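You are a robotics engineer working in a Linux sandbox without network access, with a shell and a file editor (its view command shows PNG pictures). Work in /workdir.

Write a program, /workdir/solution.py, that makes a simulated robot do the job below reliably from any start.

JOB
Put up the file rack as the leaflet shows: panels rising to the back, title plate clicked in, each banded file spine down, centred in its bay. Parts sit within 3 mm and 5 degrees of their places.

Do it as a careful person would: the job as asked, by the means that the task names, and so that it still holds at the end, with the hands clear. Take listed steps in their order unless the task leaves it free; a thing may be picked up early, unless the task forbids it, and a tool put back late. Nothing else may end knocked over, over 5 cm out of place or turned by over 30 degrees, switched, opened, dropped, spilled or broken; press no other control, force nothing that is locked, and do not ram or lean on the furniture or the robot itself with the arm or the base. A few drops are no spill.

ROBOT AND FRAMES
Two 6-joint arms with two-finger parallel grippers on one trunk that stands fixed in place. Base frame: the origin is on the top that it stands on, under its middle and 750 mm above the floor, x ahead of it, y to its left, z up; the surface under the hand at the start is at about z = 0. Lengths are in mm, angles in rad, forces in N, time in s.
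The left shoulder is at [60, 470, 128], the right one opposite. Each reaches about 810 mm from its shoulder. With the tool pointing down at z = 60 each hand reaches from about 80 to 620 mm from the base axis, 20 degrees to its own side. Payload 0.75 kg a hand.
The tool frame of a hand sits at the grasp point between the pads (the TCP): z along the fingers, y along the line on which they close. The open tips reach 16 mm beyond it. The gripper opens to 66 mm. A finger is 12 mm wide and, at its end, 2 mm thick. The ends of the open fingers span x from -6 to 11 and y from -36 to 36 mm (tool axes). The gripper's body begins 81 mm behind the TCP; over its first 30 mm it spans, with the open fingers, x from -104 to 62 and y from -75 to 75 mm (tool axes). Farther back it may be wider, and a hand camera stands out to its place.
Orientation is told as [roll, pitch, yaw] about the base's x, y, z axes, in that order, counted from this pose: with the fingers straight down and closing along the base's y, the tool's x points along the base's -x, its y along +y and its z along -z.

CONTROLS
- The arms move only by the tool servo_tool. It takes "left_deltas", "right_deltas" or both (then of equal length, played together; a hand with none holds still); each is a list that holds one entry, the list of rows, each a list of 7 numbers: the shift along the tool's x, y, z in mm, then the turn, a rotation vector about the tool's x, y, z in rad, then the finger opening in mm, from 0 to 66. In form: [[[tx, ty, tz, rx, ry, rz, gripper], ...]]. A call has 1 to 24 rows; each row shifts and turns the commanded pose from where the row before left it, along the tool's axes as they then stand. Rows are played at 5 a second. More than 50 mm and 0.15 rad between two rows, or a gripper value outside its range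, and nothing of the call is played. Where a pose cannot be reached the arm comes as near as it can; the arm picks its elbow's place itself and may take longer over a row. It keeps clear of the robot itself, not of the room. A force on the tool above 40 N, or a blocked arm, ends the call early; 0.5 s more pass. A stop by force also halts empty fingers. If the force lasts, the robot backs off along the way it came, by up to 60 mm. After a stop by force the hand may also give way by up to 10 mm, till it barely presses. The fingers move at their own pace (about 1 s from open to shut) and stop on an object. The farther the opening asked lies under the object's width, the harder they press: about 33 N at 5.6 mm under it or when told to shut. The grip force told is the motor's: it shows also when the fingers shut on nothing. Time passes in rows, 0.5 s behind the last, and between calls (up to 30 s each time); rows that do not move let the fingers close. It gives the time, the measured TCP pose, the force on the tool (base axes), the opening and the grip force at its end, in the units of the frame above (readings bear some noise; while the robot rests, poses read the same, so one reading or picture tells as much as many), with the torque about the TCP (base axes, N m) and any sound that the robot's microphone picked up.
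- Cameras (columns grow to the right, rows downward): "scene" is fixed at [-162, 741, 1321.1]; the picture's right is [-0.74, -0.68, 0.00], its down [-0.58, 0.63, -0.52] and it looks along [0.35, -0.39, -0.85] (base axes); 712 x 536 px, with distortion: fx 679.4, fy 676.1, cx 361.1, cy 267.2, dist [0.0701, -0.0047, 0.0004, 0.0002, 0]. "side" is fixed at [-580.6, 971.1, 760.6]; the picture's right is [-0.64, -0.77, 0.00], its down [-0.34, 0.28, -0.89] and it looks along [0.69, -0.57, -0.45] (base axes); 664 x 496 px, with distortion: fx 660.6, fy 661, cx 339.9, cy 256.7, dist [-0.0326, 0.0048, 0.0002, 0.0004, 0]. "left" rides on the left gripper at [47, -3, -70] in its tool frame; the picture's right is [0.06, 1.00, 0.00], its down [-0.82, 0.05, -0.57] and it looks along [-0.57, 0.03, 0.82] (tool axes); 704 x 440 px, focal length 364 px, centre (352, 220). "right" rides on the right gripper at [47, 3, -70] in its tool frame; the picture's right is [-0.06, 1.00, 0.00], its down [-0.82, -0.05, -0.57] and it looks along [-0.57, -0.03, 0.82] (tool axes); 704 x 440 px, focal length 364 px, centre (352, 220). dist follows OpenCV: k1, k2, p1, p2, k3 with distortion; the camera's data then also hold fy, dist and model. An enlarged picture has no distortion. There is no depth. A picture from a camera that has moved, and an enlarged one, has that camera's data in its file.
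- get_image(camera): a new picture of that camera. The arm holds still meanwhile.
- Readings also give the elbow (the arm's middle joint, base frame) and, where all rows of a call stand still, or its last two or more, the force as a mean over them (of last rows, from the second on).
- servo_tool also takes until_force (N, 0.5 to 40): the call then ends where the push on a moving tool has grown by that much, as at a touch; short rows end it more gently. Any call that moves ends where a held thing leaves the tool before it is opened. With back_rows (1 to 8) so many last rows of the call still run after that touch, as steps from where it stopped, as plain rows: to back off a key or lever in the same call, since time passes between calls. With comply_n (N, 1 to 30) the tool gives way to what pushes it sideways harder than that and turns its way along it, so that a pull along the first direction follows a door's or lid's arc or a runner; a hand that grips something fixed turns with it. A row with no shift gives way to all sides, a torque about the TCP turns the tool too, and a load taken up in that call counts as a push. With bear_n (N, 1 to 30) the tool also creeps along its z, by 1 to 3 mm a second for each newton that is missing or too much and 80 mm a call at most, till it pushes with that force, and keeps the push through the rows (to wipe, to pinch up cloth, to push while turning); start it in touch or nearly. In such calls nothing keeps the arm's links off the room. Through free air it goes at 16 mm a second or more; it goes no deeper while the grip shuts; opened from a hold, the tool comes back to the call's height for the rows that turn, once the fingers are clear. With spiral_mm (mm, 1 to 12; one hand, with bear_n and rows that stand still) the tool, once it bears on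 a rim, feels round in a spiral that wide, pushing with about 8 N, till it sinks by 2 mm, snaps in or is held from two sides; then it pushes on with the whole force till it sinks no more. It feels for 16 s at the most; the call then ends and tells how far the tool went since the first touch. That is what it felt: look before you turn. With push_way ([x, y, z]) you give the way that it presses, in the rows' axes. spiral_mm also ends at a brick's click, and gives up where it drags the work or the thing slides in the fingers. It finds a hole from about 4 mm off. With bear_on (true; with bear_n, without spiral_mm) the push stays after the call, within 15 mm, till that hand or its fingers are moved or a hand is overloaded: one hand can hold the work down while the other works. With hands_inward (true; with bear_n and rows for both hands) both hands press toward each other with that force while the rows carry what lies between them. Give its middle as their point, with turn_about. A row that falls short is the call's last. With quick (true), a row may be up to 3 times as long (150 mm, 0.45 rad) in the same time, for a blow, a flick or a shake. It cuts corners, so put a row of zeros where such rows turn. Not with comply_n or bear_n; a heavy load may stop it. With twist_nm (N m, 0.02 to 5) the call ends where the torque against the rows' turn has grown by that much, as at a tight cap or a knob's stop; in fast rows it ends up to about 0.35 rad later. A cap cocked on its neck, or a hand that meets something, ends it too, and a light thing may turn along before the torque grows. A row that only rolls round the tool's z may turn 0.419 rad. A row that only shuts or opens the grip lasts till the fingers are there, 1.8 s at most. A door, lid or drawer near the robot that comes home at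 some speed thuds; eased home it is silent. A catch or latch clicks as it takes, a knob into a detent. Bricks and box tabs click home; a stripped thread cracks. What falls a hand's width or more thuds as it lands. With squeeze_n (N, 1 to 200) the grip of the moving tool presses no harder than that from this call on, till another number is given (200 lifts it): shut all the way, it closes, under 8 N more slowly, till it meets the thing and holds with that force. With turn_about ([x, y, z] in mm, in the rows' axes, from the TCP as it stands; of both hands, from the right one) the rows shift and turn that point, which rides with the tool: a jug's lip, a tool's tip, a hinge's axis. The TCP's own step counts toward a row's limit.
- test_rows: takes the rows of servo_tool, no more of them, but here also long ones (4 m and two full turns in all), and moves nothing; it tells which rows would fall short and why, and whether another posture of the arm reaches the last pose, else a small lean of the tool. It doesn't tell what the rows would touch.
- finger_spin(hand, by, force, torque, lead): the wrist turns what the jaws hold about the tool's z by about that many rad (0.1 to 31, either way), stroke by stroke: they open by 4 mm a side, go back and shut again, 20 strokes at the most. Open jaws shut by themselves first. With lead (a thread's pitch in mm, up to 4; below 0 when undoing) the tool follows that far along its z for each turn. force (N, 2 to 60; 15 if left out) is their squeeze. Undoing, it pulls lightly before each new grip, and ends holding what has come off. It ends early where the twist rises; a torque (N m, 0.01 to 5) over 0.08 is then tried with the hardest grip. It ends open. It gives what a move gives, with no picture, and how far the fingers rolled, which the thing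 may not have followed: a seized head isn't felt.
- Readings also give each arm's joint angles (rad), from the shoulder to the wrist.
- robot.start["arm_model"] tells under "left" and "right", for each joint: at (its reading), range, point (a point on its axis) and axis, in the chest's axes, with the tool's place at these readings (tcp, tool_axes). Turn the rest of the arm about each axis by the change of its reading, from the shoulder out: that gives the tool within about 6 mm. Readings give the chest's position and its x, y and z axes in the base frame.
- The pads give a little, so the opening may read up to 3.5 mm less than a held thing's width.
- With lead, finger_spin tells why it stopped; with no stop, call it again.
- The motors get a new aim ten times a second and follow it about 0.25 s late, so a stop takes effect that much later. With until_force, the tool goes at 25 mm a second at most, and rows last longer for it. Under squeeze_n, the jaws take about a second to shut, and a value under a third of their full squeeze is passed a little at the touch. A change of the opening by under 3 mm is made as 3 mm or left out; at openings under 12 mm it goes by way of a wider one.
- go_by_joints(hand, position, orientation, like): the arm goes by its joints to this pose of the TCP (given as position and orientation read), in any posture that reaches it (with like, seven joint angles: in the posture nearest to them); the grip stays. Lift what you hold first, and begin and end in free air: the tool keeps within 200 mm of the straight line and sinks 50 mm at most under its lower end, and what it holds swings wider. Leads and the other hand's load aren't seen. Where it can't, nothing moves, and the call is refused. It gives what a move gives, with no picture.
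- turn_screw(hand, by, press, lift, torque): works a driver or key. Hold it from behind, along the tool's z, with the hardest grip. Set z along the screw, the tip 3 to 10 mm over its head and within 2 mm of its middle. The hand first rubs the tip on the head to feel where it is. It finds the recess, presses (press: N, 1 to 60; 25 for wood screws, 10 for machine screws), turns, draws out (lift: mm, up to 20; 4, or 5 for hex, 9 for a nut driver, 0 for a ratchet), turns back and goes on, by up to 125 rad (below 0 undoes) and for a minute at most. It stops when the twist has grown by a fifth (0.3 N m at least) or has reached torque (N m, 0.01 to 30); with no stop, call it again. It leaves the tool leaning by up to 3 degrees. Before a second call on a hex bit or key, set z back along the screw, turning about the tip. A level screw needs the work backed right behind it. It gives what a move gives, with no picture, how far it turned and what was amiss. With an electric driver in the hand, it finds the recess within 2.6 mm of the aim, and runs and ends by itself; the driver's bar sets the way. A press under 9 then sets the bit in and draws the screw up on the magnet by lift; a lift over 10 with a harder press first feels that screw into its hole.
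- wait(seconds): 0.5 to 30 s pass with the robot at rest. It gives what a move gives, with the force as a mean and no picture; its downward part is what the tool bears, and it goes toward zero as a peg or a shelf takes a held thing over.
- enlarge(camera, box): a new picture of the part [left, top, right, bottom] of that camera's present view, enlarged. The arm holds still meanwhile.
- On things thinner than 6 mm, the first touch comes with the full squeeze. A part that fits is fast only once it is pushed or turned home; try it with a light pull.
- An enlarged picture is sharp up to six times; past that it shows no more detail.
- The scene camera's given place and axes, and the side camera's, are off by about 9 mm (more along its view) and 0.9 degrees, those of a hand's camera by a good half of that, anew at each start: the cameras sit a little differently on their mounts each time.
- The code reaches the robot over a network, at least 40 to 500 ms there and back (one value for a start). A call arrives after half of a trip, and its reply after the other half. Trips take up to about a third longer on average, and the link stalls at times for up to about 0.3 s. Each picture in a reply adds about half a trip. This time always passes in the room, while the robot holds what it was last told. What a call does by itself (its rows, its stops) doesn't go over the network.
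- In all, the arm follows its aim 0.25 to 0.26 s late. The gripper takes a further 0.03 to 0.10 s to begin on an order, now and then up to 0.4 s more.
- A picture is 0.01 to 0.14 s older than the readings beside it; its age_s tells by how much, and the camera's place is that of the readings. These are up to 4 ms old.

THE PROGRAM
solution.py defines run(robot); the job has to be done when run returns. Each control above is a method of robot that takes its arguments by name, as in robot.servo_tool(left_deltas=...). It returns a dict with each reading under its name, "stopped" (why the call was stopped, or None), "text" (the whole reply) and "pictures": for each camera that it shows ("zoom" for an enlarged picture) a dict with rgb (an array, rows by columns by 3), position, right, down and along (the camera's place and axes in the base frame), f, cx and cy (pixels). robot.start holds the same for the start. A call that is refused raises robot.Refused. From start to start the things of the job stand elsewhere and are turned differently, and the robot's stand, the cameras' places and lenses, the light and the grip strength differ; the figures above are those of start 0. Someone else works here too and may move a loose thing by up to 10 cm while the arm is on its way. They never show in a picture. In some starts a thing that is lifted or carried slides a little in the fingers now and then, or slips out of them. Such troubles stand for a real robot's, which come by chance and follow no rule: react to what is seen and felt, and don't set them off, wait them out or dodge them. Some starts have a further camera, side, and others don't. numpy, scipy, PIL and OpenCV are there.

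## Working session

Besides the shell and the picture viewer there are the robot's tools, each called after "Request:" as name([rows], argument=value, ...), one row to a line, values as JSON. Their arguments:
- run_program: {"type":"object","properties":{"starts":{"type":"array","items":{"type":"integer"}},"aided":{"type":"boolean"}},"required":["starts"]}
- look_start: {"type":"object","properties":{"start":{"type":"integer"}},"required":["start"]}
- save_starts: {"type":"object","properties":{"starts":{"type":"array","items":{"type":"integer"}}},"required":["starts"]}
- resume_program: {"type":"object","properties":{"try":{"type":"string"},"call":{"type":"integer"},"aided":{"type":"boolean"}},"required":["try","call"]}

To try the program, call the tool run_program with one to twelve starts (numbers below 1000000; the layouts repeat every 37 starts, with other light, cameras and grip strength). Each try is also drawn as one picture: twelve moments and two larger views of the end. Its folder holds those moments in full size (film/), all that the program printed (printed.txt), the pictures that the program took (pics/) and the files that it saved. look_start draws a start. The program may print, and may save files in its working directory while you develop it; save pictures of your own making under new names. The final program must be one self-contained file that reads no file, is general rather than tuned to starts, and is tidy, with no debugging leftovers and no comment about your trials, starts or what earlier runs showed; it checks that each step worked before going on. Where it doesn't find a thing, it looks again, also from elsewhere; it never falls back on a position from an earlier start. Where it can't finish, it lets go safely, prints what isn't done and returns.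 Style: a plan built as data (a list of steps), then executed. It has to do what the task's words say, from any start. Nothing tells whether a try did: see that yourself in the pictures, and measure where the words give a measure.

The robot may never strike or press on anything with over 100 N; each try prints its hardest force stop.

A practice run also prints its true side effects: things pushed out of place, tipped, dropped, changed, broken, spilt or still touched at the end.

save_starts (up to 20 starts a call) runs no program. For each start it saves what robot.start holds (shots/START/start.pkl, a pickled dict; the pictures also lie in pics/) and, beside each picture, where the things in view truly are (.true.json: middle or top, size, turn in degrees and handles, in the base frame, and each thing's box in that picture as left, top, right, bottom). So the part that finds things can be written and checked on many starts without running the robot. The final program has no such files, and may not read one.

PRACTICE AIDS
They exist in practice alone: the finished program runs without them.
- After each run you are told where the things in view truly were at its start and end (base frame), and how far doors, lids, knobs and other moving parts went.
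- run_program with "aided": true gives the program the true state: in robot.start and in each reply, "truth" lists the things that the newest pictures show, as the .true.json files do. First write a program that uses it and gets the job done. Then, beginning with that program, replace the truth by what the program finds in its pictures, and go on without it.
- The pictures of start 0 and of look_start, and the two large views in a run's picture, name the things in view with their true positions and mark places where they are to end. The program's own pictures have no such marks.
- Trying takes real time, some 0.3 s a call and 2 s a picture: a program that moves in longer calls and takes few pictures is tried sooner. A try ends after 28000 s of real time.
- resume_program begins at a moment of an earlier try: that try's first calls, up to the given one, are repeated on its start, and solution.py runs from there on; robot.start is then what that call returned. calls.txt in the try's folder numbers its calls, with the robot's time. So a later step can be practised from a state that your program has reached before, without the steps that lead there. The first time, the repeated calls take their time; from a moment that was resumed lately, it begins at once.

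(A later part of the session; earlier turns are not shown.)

```bash
cd /workdir && ls && wc -l src/*.py && cat t23.py && cat mk.py
```

```text
bench.py
cams.py
col.pkl
d2.pkl
dev.py
dry.py
dryall.sh
e1.py
e2.py
e3.py
e4.py
e5.py
e6.py
e7.py
ed.py
kin0.py
lib0.py
m.png
m2.png
met.pkl
mk.py
mont.py
mounts.pkl
o0.txt
o1.txt
pics
plt.py
pnp.pkl
rep.py
runs
seq.pkl
shots
solution.py
src
src_v4
src_v5
src_v6
src_v7
src_v8
start0
t.py
t1.py
t10.py
t11.py
t12.py
t13.py
t14.py
t15.py
t16.py
t17.py
t18.py
t19.py
t2.py
t20.py
t21.py
t22.py
t23.py
t3.py
t4.py
t5.py
t6.py
t7.py
t8.py
t9.py
tab.py
th.pkl
vis0.py
   97 src/a_geom.py
   89 src/a_solid.py
  211 src/b_arm.py
  196 src/c_view.py
  133 src/d_things.py
   72 src/e_calib.py
  197 src/f_desk.py
  176 src/g_survey.py
  503 src/h_job.py
   69 src/x_dev.py
 1743 total
from dev import *
import sys
def sight2(view, base, near, span, H=24, N=2):
    def place(rows):
        poses = on_desk(near)(rows); poses[:, 2, 3] += rows[:, 3]; return poses
    results = []
    clear = base.clear_edges(apply(inv(near), view.pose[:3, 3]))
    found, _ = distinct(*search([(view, clear)], place, (span, span, 12 * DEG, H), (8, 8, 4 * DEG, 12)),6,N)
    for pose,pitch in product(place(found),(0, -40, 40, -80, 80)):
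        rough = pose @ shift(pitch, 0, BASE_TOP)
        edges = clear[view.sees(apply(rough @ shift(z=-BASE_TOP), clear[:, :3]), [])]
        if len(edges) > 0.45 * len(clear):
            def seen(x):
                return [inv(view.pose) @ rough @ to_pose(x) @ shift(z=-BASE_TOP)]
            x, shares = fit([(view, edges)], seen, spreads(15, 4), (8, 6, 4, 3, 2, 1.5))
            results.append((shares[0], seen(x)[0], edges))
    return max(results, key=lambda result: result[0], default=(0, None, None))
runs=[r for r in sorted(os.listdir('runs')) if r[:3] in('029','030')][int(sys.argv[1])::2]
for run in runs:
    S=pickle.load(open(f'runs/{run}/states.pkl','rb')); st=pickle.loads(S[max(S)])
    n=[k for k in sorted(S) if pickle.loads(S[k])['name']=='find the files'][0]
    rb=Fake(0); rb.start=dict(st['start']); rb.start['pictures']={k:{**p,'rgb':np.zeros(p['rgb'],np.uint8)} for k,p in st['start']['pictures'].items()}
    A={s:Arm(rb,s) for s in('left','right')}; base=make_base(); out=[]; T=np.zeros(3)
    for f in sorted(glob.glob(f'runs/{run}/pics/*.png')):
        k=int(f.split('/')[-1][:3])
        if not 0<k<=n: continue
        d=json.load(open(f[:-3]+'json')); d['rgb']=np.array(Image.open(f).convert('RGB'))
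        v=View(d,A['left' if 'left' in f[-12:] else 'right']); near=flat_pose(*st['first'][:2,3]+[5,-5],0); row=[]
        for j,g in enumerate((sight_base,lambda *a:sight2(*a,N=1),sight2)):
            t=time.time(); row.append(g(v,base,near,72)[0]); T[j]+=time.time()-t
        out.append(row)
    print(run,T/len(out)); print((np.array(out).T*100).astype(int),flush=True)
"""mk.py [run call [until]]: build solution.py, with a saved state if given"""
import sys,glob,pickle,base64,zlib
s=''.join(open(f).read() for f in sorted(glob.glob('/workdir/src/[a-x]*.py')))
if len(sys.argv)>1:
    st=pickle.loads(pickle.load(open(f'/workdir/runs/{sys.argv[1]}/states.pkl','rb'))[int(sys.argv[2])])
    if len(sys.argv)>3: st['until']=sys.argv[3]
    print(st['name'],st['attempt'])
    s+='\nimport base64,zlib\nSTATE=pickle.loads(zlib.decompress(base64.b64decode(%r)))\n'%base64.b64encode(zlib.compress(pickle.dumps(st)))
    s+="for p in STATE['start']['pictures'].values(): p['rgb']=np.zeros(p['rgb'],np.uint8)\n"
    if glob.glob('/workdir/extra.py'): s+=open('/workdir/extra.py').read()
open('/workdir/solution.py','w').write(s)
```

```bash
cd /workdir && cat src/e_calib.py
```

```text
# ---------------------------------------------------------------- calibration

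FINGER_LINES = [((8, 33, 16), (-0.3, 33, 16)), ((-2.5, 33.2, 13.2), (-20, 37.7, -40)),
                ((3, 35.4, -6.6), (8.8, 38.1, -35)), ((0.1, 35.4, -7.3), (-10.7, 38.05, -40)),
                ((8.6, 36.3, 14), (16.7, 52.5, -25))]
FINGER_EDGES = np.vstack([edge(np.multiply(a, (1, s, 1)), np.multiply(b, (1, s, 1)), (1, s, 0), 0, dist(a, b) / 14)
                          for s in (-1, 1) for a, b in FINGER_LINES])
OFFSET_SPREADS = np.array([1.5, 0.7, 0.7, 3, 2, 3]) * DEG


def fit_mount(view):
    """How the camera sits on its hand, from the edges of the open fingers: the share that fits, the pose."""
    view = copy(view)
    view.free = np.ones_like(view.free)
    told, sights, results = view.arm.told_mount, [(view, FINGER_EDGES)], []
    tool = view.pose @ inv(told)
    found = search(sights, lambda rows: tool @ np.array([shift(*-row) for row in rows]),
                   (14, 12, 18), (2, 2, 2), 20)
    for row in distinct(*found, 1.5, 4)[0]:
        rough = shift(*row) @ told
        x, shares = fit(sights, lambda x: [inv(rough @ to_pose(x))], spreads(3, 0.4), (4, 3, 2, 1.5, 1))
        results.append((shares[0], to_vector(inv(told) @ rough @ to_pose(x))))
    return max(results, key=lambda result: result[0])


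def calibrate_mount(arm, views):
    good = list(islice((x for share, x in map(fit_mount, views) if share > 0.92), 3))
    if not good:
        raise Trouble(f"the {arm.side} camera does not make out its fingers")
    arm.mount = arm.told_mount @ to_pose(np.median(good, axis=0))


def sight_base(view, base, near, span):
    """The base in one picture, whatever the camera's errors: the share that fits, its pose there, its edges."""
    place, results = on_desk(near), []
    clear = base.clear_edges(apply(inv(near), view.pose[:3, 3]))
    found, _ = search([(view, clear)], place, (span, span, 12 * DEG), (8, 8, 4 * DEG))
    for pitch in (0, -40, 40, -80, 80):
        rough = place(found[:1])[0] @ shift(pitch, 0, BASE_TOP)
        edges = clear[view.sees(apply(rough @ shift(z=-BASE_TOP), clear[:, :3]), [])]
        if len(edges) > 0.45 * len(clear):
            def seen(x):
                return [inv(view.pose) @ rough @ to_pose(x) @ shift(z=-BASE_TOP)]
            x, shares = fit([(view, edges)], seen, spreads(15, 4), (8, 6, 4, 3, 2, 1.5))
            results.append((shares[0], seen(x)[0], edges))
    return max(results, key=lambda result: result[0], default=(0, None, None))


def calibrate_joints(sightings):
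    """Find the joints' reading errors from sightings (view, base in the view, edges). Gives the base's pose."""
    mounts = {view.arm: view.arm.mount for view, _, _ in sightings}
    rough = sightings[0][0].pose @ sightings[0][1]
    scale = np.r_[100, 100, 1, np.tile(np.r_[OFFSET_SPREADS, spreads(0.6, 0.15)], len(mounts))]

    def base_pose(x):
        return flat_pose(*(x[:3] + [rough[0, 3], rough[1, 3], yaw_of(rough)]))

    def poses(x):
        for (arm, mount), part in zip(mounts.items(), x[3:].reshape(-1, 12)):
            arm.offset, arm.mount = part[:6], mount @ to_pose(part[6:])
        return [inv(view.pose) @ base_pose(x) for view, _, _ in sightings]

    def errors(x):
        return np.concatenate([x] + [(view.project(apply(a, edges[::15, :3])) - view.project(apply(b, edges[::15, :3]))).ravel()
                                     for a, (view, b, edges) in zip(poses(x * scale), sightings)])

    x = least_squares(errors, np.zeros(len(scale)), loss="soft_l1").x * scale
    x, shares = fit([(view, edges) for view, _, edges in sightings], poses, scale, (4, 3, 2, 1.5, 1.5), x)
    poses(x)
    return base_pose(x), shares
```

```bash
cd /workdir && cat src/a_geom.py src/a_solid.py src/b_arm.py
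```

```text
import re
from contextlib import suppress
from copy import copy
from functools import lru_cache, partial
from itertools import islice, permutations, product
from math import dist

import cv2
import numpy as np
from numpy.linalg import norm
from scipy.ndimage import gaussian_filter1d
from scipy.optimize import least_squares, minimize
from scipy.spatial import ConvexHull
from scipy.spatial.distance import cdist
from scipy.spatial.transform import Rotation

DEG = np.pi / 180


# ---------------------------------------------------------------- rigid poses

def shift(x=0.0, y=0.0, z=0.0):
    T = np.eye(4)
    T[:3, 3] = x, y, z
    return T


def turn(axis, angle):
    """A turn about the axis "x", "y" or "z"."""
    i, j = {"x": (1, 2), "y": (2, 0), "z": (0, 1)}[axis]
    T = np.eye(4)
    T[i, i] = T[j, j] = np.cos(angle)
    T[j, i] = np.sin(angle)
    T[i, j] = -T[j, i]
    return T


def to_pose(v):
    """The pose for a shift v[:3] and a rotation vector v[3:]."""
    T = shift(*v[:3])
    T[:3, :3] = cv2.Rodrigues(np.array(v[3:6], float))[0]
    return T


def to_vector(T):
    return np.r_[T[:3, 3], Rotation.from_matrix(T[:3, :3]).as_rotvec()]


def inv(T):
    U = np.eye(4)
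    U[:3, :3] = T[:3, :3].T
    U[:3, 3] = -T[:3, :3].T @ T[:3, 3]
    return U


def apply(T, points):
    return np.asarray(points, float) @ T[:3, :3].T + T[:3, 3]


def blend(A, B, s):
    """The pose at the fraction s of the straight way from A to B."""
    return A @ to_pose(s * to_vector(inv(A) @ B))


def way_length(A, B):
    """The way from one pose to another in mm; a turn counts with a lever of 330 mm."""
    step = to_vector(inv(A) @ B)
    return max(norm(step[:3]), 330 * norm(step[3:]))


def step_counts(poses, step):
    return [int(way_length(A, B) / step) + 1 for A, B in zip(poses, poses[1:])]


def spreads(mm, degrees):
    return np.r_[[mm] * 3, [degrees * DEG] * 3]


def flat_pose(x, y, yaw):
    return shift(x, y) @ turn("z", yaw)


def yaw_of(T):
    return np.arctan2(T[1, 0], T[0, 0])


DOWN = np.diag([-1.0, 1.0, -1.0, 1.0])


def tool_pose(position, yaw=0.0, pitch=0.0):
    """Fingers down, turned by yaw; a positive pitch makes the camera look more steeply down."""
    return shift(*position) @ turn("z", yaw) @ turn("y", pitch) @ DOWN


class Trouble(Exception):
    """A step did not work."""



# ---------------------------------------------------------------- shapes

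class Solid:
    """A convex body that may be in the way of a hand or of a line of sight."""

    def __init__(self, corners):
        corners = np.array(corners, float)
        hull = ConvexHull(corners)
        self.planes = np.unique(hull.equations.round(5), axis=0)
        pairs = {tuple(sorted(pair)) for a, b, c in hull.simplices for pair in ((a, b), (b, c), (a, c))}
        lines = [np.linspace(corners[a], corners[b], min(int(dist(corners[a], corners[b]) / 25) + 2, 16))
                 for a, b in pairs]
        self.points = np.unique(np.vstack(lines).round(3), axis=0)
        self.centre = corners.mean(0)
        self.radius = norm(corners - self.centre, axis=1).max()

    def heights(self, points):
        return points @ self.planes[:, :3].T + self.planes[:, 3]

    def distance(self, points):
        return self.heights(points).max(-1)

    def hides(self, points, eye, grow=-0.3):
        a, b = self.heights(points) - grow, self.heights(eye) - grow
        cut = a / np.where(abs(a - b) > 1e-9, a - b, 1e-9)
        enter = np.where(a > 0, np.where(b > 0, 2, cut), 0).max(-1)
        leave = np.where(b > 0, np.where(a > 0, -1, cut), 1).min(-1)
        return enter < leave


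def corners(xs, ys, zs):
    return list(product(xs, ys, zs))


def box(xs, ys, zs):
    return Solid(corners(xs, ys, zs))


def clearances(movers, others, enough):
    """The least distance between two lists of (pose, solid), for each of the movers' many poses."""
    least = np.full(len(movers[0][0]), float(enough))
    for pose, b in others:
        into = np.linalg.inv(pose)
        for poses, a in movers:
            T = into @ poses
            near = b.distance(T[:, :3, :3] @ a.centre + T[:, :3, 3]) < a.radius + least
            if near.any():
                R, t = T[near, :3, :3], T[near, None, :3, 3]
                least[near] = np.min([least[near], b.distance(a.points @ R.transpose(0, 2, 1) + t).min(1),
                                      a.distance((b.points - t) @ R).min(1)], axis=0)
    return least


@lru_cache(maxsize=None)
def fingers(gap):
    return [Solid(corners((-5, 10), (s * gap / 2, s * (gap / 2 + 4)), (16,))
                  + corners((-30, 26), (s * gap / 2, s * (gap / 2 + 34)), (-70,))) for s in (-1, 1)]


HAND_BODY = [box((-104, 62), (-38, 38), (-125, -81)), box((-35, 62), (-75, 75), (-125, -81)),
             box((-35, 45), (-38, 38), (-225, -125))]
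FOREARM = box((-35, 35), (-35, 35), (-40, 300))
UPPER_ARM = Solid(corners((-95, -25), (-40, 40), (-300,)) + corners((-90, 35), (-40, 40), (35,)))
PEDESTAL = box((-80, 80), (-80, 80), (-128, 45))
MAST = [box((-50, 50), (-50, 50), (0, 50)),
        Solid(corners((-25, 25), (-25, 25), (50,)) + corners((-220, -170), (-25, 25), (700,)))]


def edge(a, b, outward, sign=0, step=6.0):
    """Samples along an edge: point, direction, outward direction, and +1 if outside is brighter."""
    a, b = np.array(a, float), np.array(b, float)
    count = max(1, round(norm(b - a) / step))
    points = a + (b - a) * ((np.arange(count) + 0.5) / count)[:, None]
    return np.c_[points, np.tile(np.r_[(b - a) / norm(b - a), outward, sign], (count, 1))]


def rectangle(x, z, half_x, half_y, sign=0, step=6.0):
    """The edges of a level rectangle."""
    return np.vstack(
        [edge((x + s * half_x, 1 - half_y, z), (x + s * half_x, half_y - 1, z), (s, 0, 0), sign, step)
         for s in (-1, 1)]
        + [edge((x + 2 - half_x, s * half_y, z), (x + half_x - 2, s * half_y, z), (0, s, 0), sign, min(step, half_x / 3))
           for s in (-1, 1)])


def moved(T, edges):
    return np.c_[apply(T, edges[:, :3]), edges[:, 3:6] @ T[:3, :3].T, edges[:, 6:9] @ T[:3, :3].T, edges[:, 9]]

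# ---------------------------------------------------------------- the arms

class Arm:
    """One arm: its kinematics, its reading errors and moves that allow for joint friction.

    Joint angles are counted so that both arms look alike. True angles are the
    read ones plus `offset`; all poses given to or by this class are true ones.
    """

    UPPER, CRANK, FORE, HAND = 300.15, 59.57, 300.05, 199.83
    LOW = np.array([-3.0, -1.78, 0.3, -3.0, 0.12, -3.0])
    HIGH = np.array([3.0, 1.19, 3.05, 3.0, 2.16, 3.0])
    MIRROR = np.array([-1, 1, 1, -1, 1, -1])
    SIGHT = np.array([-np.sin(28 * DEG), 0, np.cos(28 * DEG)])
    # Weights of the terms of `lag_terms` (first sag, then friction), and how far they may be off.
    LAG = np.array([-4, 17, 5.5, 6.5, 1, 9, 2.3, 2.2, 6.6, 8.5, 6.9, 1.7, 3.3, 2.3]) * 1e-3
    LAG_SPREAD = np.array([2, 2, 2, 2, 2, 2, 1, 0.4, 1.5, 1.2, 1, 0.4, 0.7, 0.5]) * 1e-3

    def __init__(self, robot, side):
        start = robot.start
        self.robot, self.side = robot, side
        self.shoulder = np.round(np.add(start["arm_model"][side]["point"][1], start["chest position"]))
        self.offset = np.zeros(6)
        self.load = self.in_hand = None
        self.clicked = False
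        self.read(start)
        self.opening = float(np.clip(self.gap, 0, 66))
        self.mount = self.told_mount = inv(self.pose) @ camera_pose(start["pictures"][side])
        self.lag = self.LAG.copy()
        self.aim = self.command(self.angles, np.zeros(6))
        self.doubt = np.diag(np.r_[spreads(2, 0.3), self.LAG_SPREAD] ** 2)

    def frames(self, q):
        """Poses of the upper arm and the forearm, both at the elbow, and of the tool."""
        upper = shift(*self.shoulder) @ turn("z", q[0]) @ turn("y", q[1]) @ shift(self.CRANK, 0, self.UPPER)
        fore = upper @ turn("y", q[2])
        return upper, fore, (fore @ shift(z=self.FORE) @ turn("z", q[3]) @ turn("y", q[4]) @ turn("z", q[5])
                             @ shift(z=self.HAND))

    def solids(self, path=None):
        """The links and the hand as (pose, solid): as they stand, or with one pose for each step of a path."""
        upper, fore, tool = (self.frames(self.angles + self.offset) if path is None
                             else np.array([self.frames(q) for q in path]).swapaxes(0, 1))
        gap = round(self.load.thickness if self.load else self.opening)
        return [(upper, UPPER_ARM), (fore, FOREARM)] + [(tool, solid) for solid in HAND_BODY + fingers(gap)]

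    def fk(self, q):
        return self.frames(q)[2]

    def ik(self, T):
        """Joint angles for a tool pose. Beyond reach the elbow's angle falls below its limit."""
        w = T[:3, 3] - self.HAND * T[:3, 2] - self.shoulder
        upper, crank = np.hypot(self.UPPER, self.CRANK), np.arctan2(self.CRANK, self.UPPER)
        cosine = (w @ w - upper ** 2 - self.FORE ** 2) / (2 * upper * self.FORE)
        bend = np.arccos(np.clip(cosine, -1, 1))
        q0 = np.arctan2(w[1], w[0])
        q1 = (np.arctan2(np.hypot(w[0], w[1]), w[2]) - crank
              - np.arctan2(self.FORE * np.sin(bend), upper + self.FORE * np.cos(bend)))
        q2 = bend + crank
        R = (turn("z", q0) @ turn("y", q1 + q2))[:3, :3].T @ T[:3, :3]
        return np.array([q0, q1, q2 - max(0.0, cosine - 1), np.arctan2(R[1, 2], R[0, 2]),
                         np.arccos(np.clip(R[2, 2], -1, 1)), np.arctan2(R[2, 1], -R[2, 0])])

    def slack(self, q):
        """How far true joint angles stay inside their ranges (negative: outside)."""
        return np.minimum(q - self.offset - self.LOW, self.HIGH - q + self.offset)

    def reaches(self, T, margin=0.04):
        return self.slack(self.ik(T)).min() > margin

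    def read(self, reply):
        """Take in a reply: the coarse joint readings are refined by the finer tool position."""
        self.reply = reply
        q = np.delete(reply[self.side + "_joint angles"], 2) * (1 if self.side == "right" else self.MIRROR)
        here = self.fk(q)[:3, 3]
        J = np.array([self.fk(q + d)[:3, 3] - here for d in np.eye(6) * 1e-4]).T / 1e-4
        self.angles = q + J.T @ np.linalg.solve(J @ J.T + 1e4 * np.eye(3), reply[self.side + "_position"] - here)
        self.gap = reply[self.side + "_finger_gap"]
        self.force = np.array(reply[self.side + "_force"], float)
        self.clicked |= bool(re.search(r"heard:.*(snap|click)", reply["text"]))
        if self.load:
            self.load.pose = self.pose @ self.in_hand

    @property
    def pose(self):
        return self.fk(self.angles + self.offset)

    def lag_terms(self, q, ways):
        """The terms by which joints come to rest off their command, having moved in these directions."""
        _, fore, tool = self.frames(q)
        elbow, wrist, tcp = ((point - self.shoulder) @ [np.cos(q[0]), np.sin(q[0]), 0] / 300
                             for point in (fore[:3, 3], tool[:3, 3] - self.HAND * tool[:3, 2], tool[:3, 3]))
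        droop = np.cross(tool[:3, 2], [0, 0, -1]) @ (fore @ turn("z", q[3]))[:3, :3]
        terms = np.zeros((6, len(self.LAG)))
        terms[[1, 1, 1, 2, 2, 3, 4], range(7)] = 1, wrist, tcp - wrist, 1, wrist - elbow, droop[2], droop[1]
        terms[[0, 1, 1, 2, 3, 4, 5], range(7, 14)] = -ways[[0, 1, 1, 2, 3, 4, 5]] * [1, 1, wrist, 1, 1, 1, 1]
        return terms

    def command(self, q, ways):
        return self.fk(q - self.lag_terms(q, ways) @ self.lag)

    def blur(self, mm, degrees):
        """Grow less sure of the pose that the controller aims at."""
        self.doubt[:6, :6] += np.diag(spreads(mm, degrees) ** 2)

    def learn(self, ways, trusted):
        """A Kalman filter's update of the controller's aim and the lag's weights, after a free move."""
        q, terms = self.ik(self.aim), self.lag_terms(self.angles, ways)
        J = np.array([self.ik(self.aim @ to_pose(d)) - q for d in np.eye(6) * 1e-5]).T / 1e-5
        noise = J * spreads(0.3, 0.11) ** 2 @ J.T + np.diag(np.where(trusted, 1e-3, 0.02) ** 2)
        H = np.c_[J, terms]
        gain = self.doubt @ H.T @ np.linalg.inv(H @ self.doubt @ H.T + noise)
        step = gain @ (self.angles - q - terms @ self.lag)
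        self.aim, self.lag = self.aim @ to_pose(step[:6]), self.lag + step[6:]
        self.doubt = self.doubt - gain @ H @ self.doubt

    def send(self, aims, **options):
        """Play commanded poses, one a row."""
        rows = [[*map(float, to_vector(inv(a) @ b)), float(self.opening)] for a, b in zip([self.aim, *aims], aims)]
        try:
            self.read(self.robot.servo_tool(**{self.side + "_deltas": [rows]}, **options))
        except self.robot.Refused as refusal:
            raise Trouble(f"a move of the {self.side} arm was refused: {refusal}") from None
        back, carry = inv(aims[-1]) @ self.aim, np.eye(len(self.doubt))
        carry[:3, :3] = carry[3:6, 3:6] = back[:3, :3]
        carry[:3, 3:6] = np.cross(back[:3, 3], back[:3, :3], axis=0)
        self.doubt = carry @ self.doubt @ carry.T
        far = np.sqrt(way_length(self.aim, aims[-1]) / 300)
        self.blur(0.2 + far * (1.0 if self.load else 0.4), 0.04 + far * (0.15 if self.load else 0.05))
        self.aim = aims[-1]
        if self.reply["stopped"] or "out of reach" in self.reply["text"]:
            self.aim = self.fk(self.angles)
            self.blur(6, 1)
            raise Trouble(f"the {self.side} arm was stopped: {self.reply['stopped'] or 'no way there'}")

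    def drive(self, path, free=True, **options):
        """Go through read joint angles, each joint led by as much as it will lag."""
        path = np.vstack([self.angles, path])
        ways = np.clip(np.diff(path, axis=0) / 6e-4, -1, 1)
        aims = [self.aim]
        for aim in map(self.command, [*path, path[-1]], [ways[0], *ways, ways[-1]]):
            last, parts = aims[-1], int(way_length(aims[-1], aim) / 48) + 1
            aims += [blend(last, aim, (k + 1) / parts) for k in range(parts)]
        for k in range(1, len(aims), 24):
            self.send(aims[k:k + 24], **options)
        DRIVES.append((self.side, path, self.angles.copy(), free))  # DEV
        if free:
            self.learn(ways[-1], (ways[-1] * (path[-1] - path[-5:])).max(0) > 0.002)

    def route(self, poses, counts=None, about=np.eye(4)):
        """Closely spaced true joint angles through the poses; the frame `about` moves on straight lines."""
        path, back = [self.ik(poses[0])], inv(about)
        for A, B, count in zip(poses, poses[1:], counts or step_counts(poses, 15)):
            step = to_vector(inv(A @ about) @ B @ about)
            path += [self.ik(A @ about @ to_pose(step * (k + 1) / count) @ back) for k in range(count)]

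    def follow(self, path, pace=40.0, free=True, **options):
        """Move along a route by about `pace` mm a row at most, easing in and out of each call."""
        if self.slack(path[1:]).min() < -0.03:
            raise Trouble(f"the {self.side} arm cannot reach {np.round(self.fk(path[-1])[:3, 3])}")
        poses = [self.fk(q) for q in path]
        marks = np.cumsum([0] + [max(way_length(a, b), 250 * abs(p - q).max(), 1e-3)
                                 for a, b, p, q in zip(poses, poses[1:], path, path[1:])])
        calls = int(marks[-1] / (15 * pace)) + 1
        for call in range(calls):
            for rows in range(1, 21):
                eased = np.cumsum(np.minimum(np.minimum(np.arange(1, rows + 1), np.arange(rows, 0, -1)), 4))
                if eased[-1] * pace / 4 >= marks[-1] / calls:
                    break
            where = (call + eased / eased[-1]) / calls * marks[-1]
            self.drive(np.array([np.interp(where, marks, joint) for joint in path.T]).T - self.offset,
                       free, **options)

    def miss(self, T):
        """How far the tool is from a pose, in mm; a degree counts as 2 mm."""
        step = to_vector(inv(self.pose) @ T)
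        return max(norm(step[:3]), 2 * norm(step[3:]) / DEG)

    def go(self, *poses, pace=40.0, within=None, free=True, **options):
        """Go through the poses, then close in on the last one until it is met within so many mm."""
        self.follow(self.route([self.pose, *poses]), pace, free, **options)
        for _ in range(4):
            if within is None or self.miss(poses[-1]) < within:
                break
            self.follow(self.route([self.pose, poses[-1]]), pace)

    def feel(self, poses):
        """Go through a few poses in touch with something, one a row."""
        self.drive([self.ik(T) - self.offset for T in poses], free=False)

    def grip(self, opening):
        self.opening = opening
        self.send([self.aim] * 2)

    def gaze(self, eye, target, yaw):
        """The tool pose at which the camera, from `eye`, sees the target between the fingers."""
        way = np.subtract(target, eye) / norm(np.subtract(target, eye))
        across = [-np.sin(yaw), np.cos(yaw), 0]
        T = np.eye(4)
        T[:3, :3] = Rotation.align_vectors([way, across], [self.SIGHT, [0, 1, 0]], [np.inf, 1])[0].as_matrix()
        T[:3, 3] = eye - T[:3, :3] @ self.mount[:3, 3]
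        return T

    def take(self, thing, in_hand):
        """Note that the hand now bears a thing, or with None, that it no longer does."""
        change = (thing.weight if thing else 0) - (self.load.weight if self.load else 0)
        self.load, self.in_hand = thing, in_hand
        self.aim = shift(z=-0.7 * change) @ self.aim
        self.blur(0.4 * abs(change), 0.08 * abs(change))
```

```bash
cd /workdir && cat src/c_view.py src/d_things.py
```

```text
# ---------------------------------------------------------------- pictures

# Shares of red, green and blue. The files are listed from the back of the rack to its front, as in the leaflet.
COLOURS = {"yellow": (0.53, 0.44, 0.03), "purple": (0.31, 0.2, 0.49), "orange": (0.66, 0.31, 0.03),
           "blue": (0.05, 0.32, 0.63)}
GREY_AND_WOOD = ((0.33, 0.33, 0.33), (0.52, 0.31, 0.17))


def colour_shares(pixels):
    return (pixels + np.float32(3)) / (pixels + np.float32(3)).sum(-1, keepdims=True)


def hue(pixels):
    """The median hue, in degrees, of those pixels that are not grey."""
    hues, richness, _ = cv2.cvtColor(np.float32(pixels).reshape(1, -1, 3), cv2.COLOR_RGB2HSV)[0].T
    return np.median(hues[richness > 0.25]) if richness.max() > 0.25 else np.inf


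def camera_pose(picture):
    U, _, V = np.linalg.svd(np.c_[picture["right"], picture["down"], picture["along"]])
    T = shift(*picture["position"])
    T[:3, :3] = U @ V
    return T


def sample(image, uv):
    """Image values at a two-dimensional array of pixels."""
    uv = np.clip(uv, -1e4, 1e4).astype(np.float32)
    return cv2.remap(image, uv[..., 0], uv[..., 1], cv2.INTER_LINEAR, borderMode=cv2.BORDER_REPLICATE)


class View:
    """A picture from a hand's camera, with the joint angles at which it was taken."""

    def __init__(self, picture, arm, others=()):
        self.rgb = np.asarray(picture["rgb"], np.uint8)
        self.f, self.centre = picture["f"], np.array([picture["cx"], picture["cy"]]) - 0.5
        self.size = np.array(self.rgb.shape[1::-1])
        self.arm, self.gap, self.others = arm, round(arm.gap), list(others)
        self.angles, self.error = arm.ik(camera_pose(picture) @ inv(arm.told_mount)), np.eye(4)
        self.free, self.stand = self.beside_fingers(), tuple(self.angles.round(3))

    @property
    def pose(self):
        return self.arm.fk(self.angles + self.arm.offset) @ self.arm.mount @ self.error

    def project(self, points):
        """Pixels of points that are given in the camera's frame."""
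        return self.f * points[..., :2] / np.maximum(points[..., 2:], 1.0) + self.centre

    def beside_fingers(self):
        """The pixels that the hand's own fingers leave free."""
        mask = np.zeros(self.size[::-1], np.uint8)
        mask[3:-3, 3:-3] = 1
        for finger in fingers(self.gap):
            points = apply(inv(self.arm.mount), finger.points)
            hull = cv2.convexHull(self.project(points[points[:, 2] > 15]).astype(np.int32))
            cv2.fillConvexPoly(mask, hull, 0)
            cv2.polylines(mask, [hull], True, 0, int(0.09 * self.f))
        return mask

    def only(self, colour):
        """This view in black and white: white where no other known colour is nearer than this one."""
        view, shares = copy(self), colour_shares(cv2.medianBlur(self.rgb, 5))
        misses = [norm(shares - np.float32(known), axis=2) for known in (colour, *COLOURS.values(), *GREY_AND_WOOD)]
        view.rgb = np.dstack([np.uint8(255) * (np.argmin(misses, axis=0) == 0)] * 3)
        return view

    def index(self, uv):
        u, v = (np.clip(uv[..., k] + 0.5, 0, self.size[k] - 1).astype(np.int32) for k in (0, 1))
        return v, u

    def sees(self, points, solids):
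        """Which points of the room are in the picture and not behind one of the (pose, solid) pairs."""
        camera = self.pose
        seen = self.free[self.index(self.project(apply(inv(camera), points)))] > 0
        for pose, solid in [*solids, *self.others]:
            seen &= ~solid.hides(apply(inv(pose), points), apply(inv(pose), camera[:3, 3]))
        return seen

    @lru_cache(maxsize=5)
    def crests(self):
        """How clearly each pixel lies on an edge: 16 ways of growing brighter, then 8 of any change."""
        gy, gx = np.gradient(cv2.GaussianBlur(np.log(self.rgb + np.float32(18)), (0, 0), 1.1), axis=(0, 1))
        mx, my, xx, xy, yy = (g.mean(2) for g in (gx, gy, gx * gx, gx * gy, gy * gy))
        maps = []
        for k in range(24):
            c, s = np.float32([np.cos(k * np.pi / 8), np.sin(k * np.pi / 8)])
            across = np.sqrt(abs(c * c * xx + 2 * c * s * xy + s * s * yy)) if k > 15 else c * mx + s * my
            r = np.maximum(across - 2 * np.sqrt(abs(s * s * xx - 2 * c * s * xy + c * c * yy)) - 0.003, 0)
            step = np.array([round(1.3 * float(s)), round(1.3 * float(c))])
            crest = (across >= np.roll(across, step, (0, 1))) & (across >= np.roll(across, -step, (0, 1)))
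            maps.append((255 * crest * r / (r + 0.008)).astype(np.uint8))
        return maps

    @lru_cache(maxsize=8)
    def edge_maps(self, spread):
        """The same for an edge within `spread` pixels."""
        disc = cv2.getStructuringElement(cv2.MORPH_ELLIPSE, (2 * spread + 1,) * 2)
        maps = np.array([cv2.GaussianBlur(cv2.dilate(m, disc), (0, 0), 0.3 + 0.4 * spread) for m in self.crests()])
        maps[:, self.free == 0] = 40 + 12 * min(spread, 5)
        return maps

    def scores(self, edges, poses, tolerance):
        """How well the edge samples match the picture at each of many poses, from 0 to 1."""
        poses = (inv(self.pose) @ poses).astype(np.float32)
        points, along, outward = (np.einsum("nij,mj->nmi", poses[:, :3, :3], edges[:, k:k + 3].astype(np.float32),
                                            optimize=True) for k in (0, 3, 6))
        points += poses[:, None, :3, 3]
        normal = np.cross(points, along)
        normal *= np.sign((normal * outward).sum(-1, keepdims=True))
        way = np.round(np.arctan2(normal[..., 1], normal[..., 0]) * 8 / np.pi).astype(int)
        way = np.where(edges[:, 9] != 0, (way + 8 * (edges[:, 9] < 0)) % 16, 16 + way % 8)
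        spread = int(np.clip(round(tolerance * self.f / max(np.median(points[..., 2]), 150)), 1, 14))
        return self.edge_maps(spread)[(way, *self.index(self.project(points)))].mean(1) / 255

    def find_edges(self, edges, reach):
        """Search across each edge sample (camera frame): the pixels found, the normals, which count."""
        uv = self.project(edges[:, :3])
        normal = np.cross(edges[:, :3], edges[:, 3:6])
        normal = normal[:, :2] * np.sign((normal * edges[:, 6:9]).sum(1, keepdims=True) + 1e-9)
        normal /= norm(normal, axis=1, keepdims=True) + 1e-9
        s = np.arange(-np.ceil(reach) - 3, np.ceil(reach) + 3.01, 0.5)
        line, along = uv[:, None] + normal[:, None] * s[:, None], normal[:, None, ::-1] * [-1, 1]
        shades = self.rgb + np.float32(18)
        profile = np.mean([sample(shades, line + k * along) for k in (-2, -1, 0, 1, 2)], axis=0)
        slope = 2 * gaussian_filter1d(profile / profile.mean(1, keepdims=True), 1.6, axis=1, order=1)
        strength = np.where(edges[:, 9:] != 0, edges[:, 9:] * slope.mean(2), np.sqrt((slope ** 2).mean(2)))
        crest = (strength >= np.roll(strength, 1, 1)) & (strength >= np.roll(strength, -1, 1)) & (strength > 0.008)
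        worth = (crest * np.sqrt(abs(strength)) * np.exp(-(s / reach) ** 2))[:, 6:-6]
        i, best = np.arange(len(uv)), 6 + worth.argmax(1)
        before, peak, after = strength[i, best - 1], strength[i, best], strength[i, best + 1]
        found = s[best] + 0.25 * np.clip((before - after) / np.minimum(before - 2 * peak + after, -1e-9), -1, 1)
        return uv + normal * found[:, None], normal, worth.max(1) > 0


def distinct(found, score, apart, count):
    """The best few rows of a search that differ from each other by more than `apart` somewhere."""
    kept = []
    for k in range(len(found)):
        if len(kept) < count and all((abs(found[k] - found[j]) > apart).any() for j in kept):
            kept.append(k)
    return found[kept], score[kept]


def search(sights, place, spans, steps, keep=60):
    """Scan a grid of parameters, narrowing in on those whose pose `place(x)` matches best.

    A sight is a view with the edge samples to look for. Gives parameters and scores, best first.
    """
    steps = np.array(steps, float)
    found = np.array(list(product(*(np.arange(-round(span / step), round(span / step) + 1) * step
                                    for span, step in zip(spans, steps)))))
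    around = np.array(list(product(*((-1, 0, 1) if span else (0,) for span in spans))))
    while True:
        samples = max(len(edges) for _, edges in sights) * len(found)
        thin = max(1, int(samples / 2e6))
        score = np.concatenate([np.mean([view.scores(edges[::thin], place(part), 0.6 * steps[0])
                                         for view, edges in sights], axis=0)
                                for part in np.array_split(found, samples // thin // 250000 + 1)])
        order = np.argsort(-score)
        if steps[0] <= 1:
            return found[order], score[order]
        steps /= 2
        best = found[order[:keep * (4 if steps[0] > 2 else 1)]]
        found = np.unique((best[:, None] + around * steps).reshape(-1, len(steps)).round(6), axis=0)


def fit(sights, poses, spreads, reaches=(4, 3, 2, 1.5), start=0.0):
    """Adjust parameters until the edge samples lie on the pictures' edges.

    `poses(x)` gives, for each sight, the samples' frame as seen from the camera; `spreads` tells
    how far each parameter may be from zero. Gives them, and for each sight the share that fits.
    """
    x, spreads = np.zeros(len(spreads)) + start, np.array(spreads, float)
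    for reach in reaches:
        now, nudged = poses(x), [poses(x + d) for d in np.diag(1e-4 * spreads)]
        rows, shares = [], []
        for k, (view, edges) in enumerate(sights):
            here = moved(now[k], edges)
            scale = max(1.0, 0.6 * view.f / np.median(here[:, 2]))
            found, normal, good = view.find_edges(here, reach * scale)
            errors = np.array([((view.project(apply(P[k], edges[:, :3])) - found) * normal).sum(1) / scale
                               for P in [now, *nudged]])
            rows.append(np.c_[errors[0], 1e4 * (errors[1:] - errors[0]).T,
                              np.full(len(edges), min(1.0, 60 / len(edges)))][good])
            shares.append(np.mean(good & (abs(errors[0]) < max(1, reach / 1.5))))
        rows = np.vstack(rows)
        error, J, step = rows[:, 0], rows[:, 1:-1], np.zeros(len(x))
        for _ in range(5):
            weight = rows[:, -1] / (1 + ((error + J @ step) / (0.3 * reach)) ** 2) ** 2 / 0.6 ** 2
            step = -np.linalg.solve((J.T * weight) @ J + np.eye(len(x)), (J.T * weight) @ error + x / spreads)
        x += step * spreads
    return x, np.array(shares)


# ---------------------------------------------------------------- the things of the job

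BASE_TOP, TENON = 28.0, 22.3
SLOTS = (100.0, 60.0, 20.0, -20.0, -60.0)
TITLE_SLOT = -104.3
NO_EDGES = np.zeros((0, 10))


class Thing:
    """A rigid thing. Upright parts have x along their length and the origin under their middle."""

    def __init__(self, kind, solids, edges, length=0.0, height=0.0, thickness=0.0, weight=0.0,
                 name=None, colour=None):
        self.kind, self.name, self.colour, self.solids, self.edges = kind, name or kind, colour, solids, edges
        self.length, self.height, self.thickness, self.weight = length, height, thickness, weight
        self.across = np.eye(3)[1 if height else 2]
        self.support = self.local = self.home = self.source = self.stored = None

    @property
    def pose(self):
        if self.support is None or self.local is None:
            return self.local
        return None if self.support.pose is None else self.support.pose @ self.local

    @pose.setter
    def pose(self, T):
        self.local = inv(self.support.pose) @ T if self.support else T

    def rest_on(self, support):
        """From now on the thing moves with this support."""
        pose = self.pose
        self.support = support
        self.pose = pose

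    def clear_edges(self, eye):
        """The edge samples that stand apart as seen from a point: of a narrow rim only the outer ones,
        and no stripes or slots at a grazing angle."""
        way = eye - self.edges[:, :3]
        way /= norm(way, axis=1, keepdims=True)
        outward = self.edges[:, 6:9]
        face, rim = outward * self.across, outward * (1 - self.across)
        face, rim = ((way * v).sum(1) / (norm(v, axis=1) + 1e-9) for v in (face, rim))
        grazed = (self.edges[:, 9] != 0) & (abs(way @ self.across) < 0.35)
        return self.edges[((rim * face <= 0) | ((face > 0) & (rim * self.thickness > 3.5))) & ~grazed]

    @property
    def corners(self):
        return apply(self.pose, corners(*np.c_[self.edges[:, :3].min(0), self.edges[:, :3].max(0)]))


def make_base():
    edges = [rectangle(x, BASE_TOP, 3.8, 60.8, 1) for x in SLOTS] + [rectangle(TITLE_SLOT, BASE_TOP, 3.9, 35.9, 1)]
    rim = plate_edges([(120, -120), (120, 120), (-120, 120), (-120, -120)], BASE_TOP, 8)
    edges.append(moved(shift(z=BASE_TOP / 2) @ turn("x", 90 * DEG), rim))
    return Thing("base", [box((-120, 120), (-120, 120), (0, BASE_TOP))], np.vstack(edges), thickness=BASE_TOP)


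def plate_edges(outline, thickness, step):
    """The edges of both faces of a plate whose outline (x, z) runs anticlockwise."""
    edges = []
    for (x0, z0), (x1, z1) in zip(outline, outline[1:] + outline[:1]):
        for y in (-thickness / 2, thickness / 2):
            edges.append(edge((x0, y, z0), (x1, y, z1), (z1 - z0, np.sign(y), x0 - x1), 0, step))
    return np.vstack(edges)


def make_panel(height, radius=25.0):
    arc = [(75 - radius + radius * np.cos(a), height - radius + radius * np.sin(a))
           for a in np.linspace(0, np.pi / 2, 7)]
    half = [(60, 0), (60, TENON), (75, TENON), *arc]
    outline = half + [(-x, z) for x, z in half[::-1]]
    solids = [Solid([(x, y, z) for x, z in outline[2:-2] for y in (-3, 3)]), box((-60, 60), (-3, 3), (0, TENON + 1))]
    return Thing("panel", solids, plate_edges(outline, 6, 6), 150, height, 6, height / 180, f"{height} mm panel")


def make_title():
    outline = [(35, 0), (35, 34), (-35, 34), (-35, 0)]
    ends = [edge((x, -3, 34), (x, 3, 34), (x, 0, 0), 0, 2) for x in (-35, 35)]
    return Thing("title", [box((-35, 35), (-3, 3), (0, 34))], np.vstack([plate_edges(outline, 6, 4), *ends]),
                 70, 34, 6, 0.5, "title plate")


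def make_file(name, colour):
    edges = [plate_edges([(180, 0), (180, 235), (-180, 235), (-180, 0)], 16.4, 9)]
    for y in (-8.2, 8.2):
        label = moved(shift(0, y, 194.7) @ turn("x", 90 * DEG), rectangle(0, 0, 50, 15, 0, 6))
        band = [edge((118.4 + x, y, 5), (118.4 + x, y, 230), (np.sign(x), 0, 0), 1, 18) for x in (-2.8, 2.8)]
        edges += [np.vstack([label, *band]) + [0, 0, 0, 0, 0, 0, 0, np.sign(y), 0, 0]]
    edges = np.vstack(edges)
    edges[:, 1] *= np.interp(edges[:, 2], (0, 130), (1.09, 0.97))  # widest at the spine
    return Thing("file", [box((-180, 180), (-8.2, 8.2), (0, 235))], edges, 360, 235, 18, 4.5, f"{name} file", colour)


def make_stand():
    walls = [box((-130, 130), (y - 13, y + 13), (0, 50)) for y in (-54, 0, 54)]
    walls += [box((-130, 130), (s * 93, s * 105), (0, 50)) for s in (-1, 1)]
    return Thing("stand", walls, NO_EDGES)


def make_holder():
    return Thing("holder", [box((-120, 120), (-105, 105), (0, 20))], rectangle(0, 20, 120, 105, 0, 9))


def on_desk(centre):
    """Poses for rows of (dy, dx, yaw): `centre` shifted along its own level axes and turned about the upright."""
    def place(rows):
        poses = np.tile(np.eye(4), (len(rows), 1, 1))
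        poses[:, :3, :3] = Rotation.from_rotvec(rows[:, 2:3] * [0, 0, 1]).as_matrix() @ centre[:3, :3]
        poses[:, :3, 3] = centre[:3, 3] + rows[:, 1::-1] @ turn("z", yaw_of(centre))[:3, :2].T
        return poses
    return place


def astray(pose, height):
    """Poses for rows of (along, up, aside, lean, tilt, yaw): an upright part that has shifted, whose top
    lies so much farther aside than its foot, and that is turned about its top, in its plane and out of it."""
    def place(rows):
        along, up, aside, lean, tilt, yaw = rows.T
        poses = np.tile(np.eye(4), (len(rows), 1, 1))
        poses[:, :3, :3] = Rotation.from_rotvec(np.c_[-lean / height, tilt, yaw]).as_matrix()
        poses[:, :3, 3] = np.c_[along, aside + lean, up + height] - height * poses[:, :3, 2]
        return pose @ poses
    return place


def centred(in_hand):
    """A flat thing's pose in the hand, put square and midway between the pads."""
    y, z = [0, np.sign(in_hand[1, 1]), 0], in_hand[:3, 2] * [1, 0, 1] / norm(in_hand[::2, 2])
    T = shift(in_hand[0, 3], 0, in_hand[2, 3])
    T[:3, :3] = np.c_[np.cross(y, z), y, z]
    return T
```

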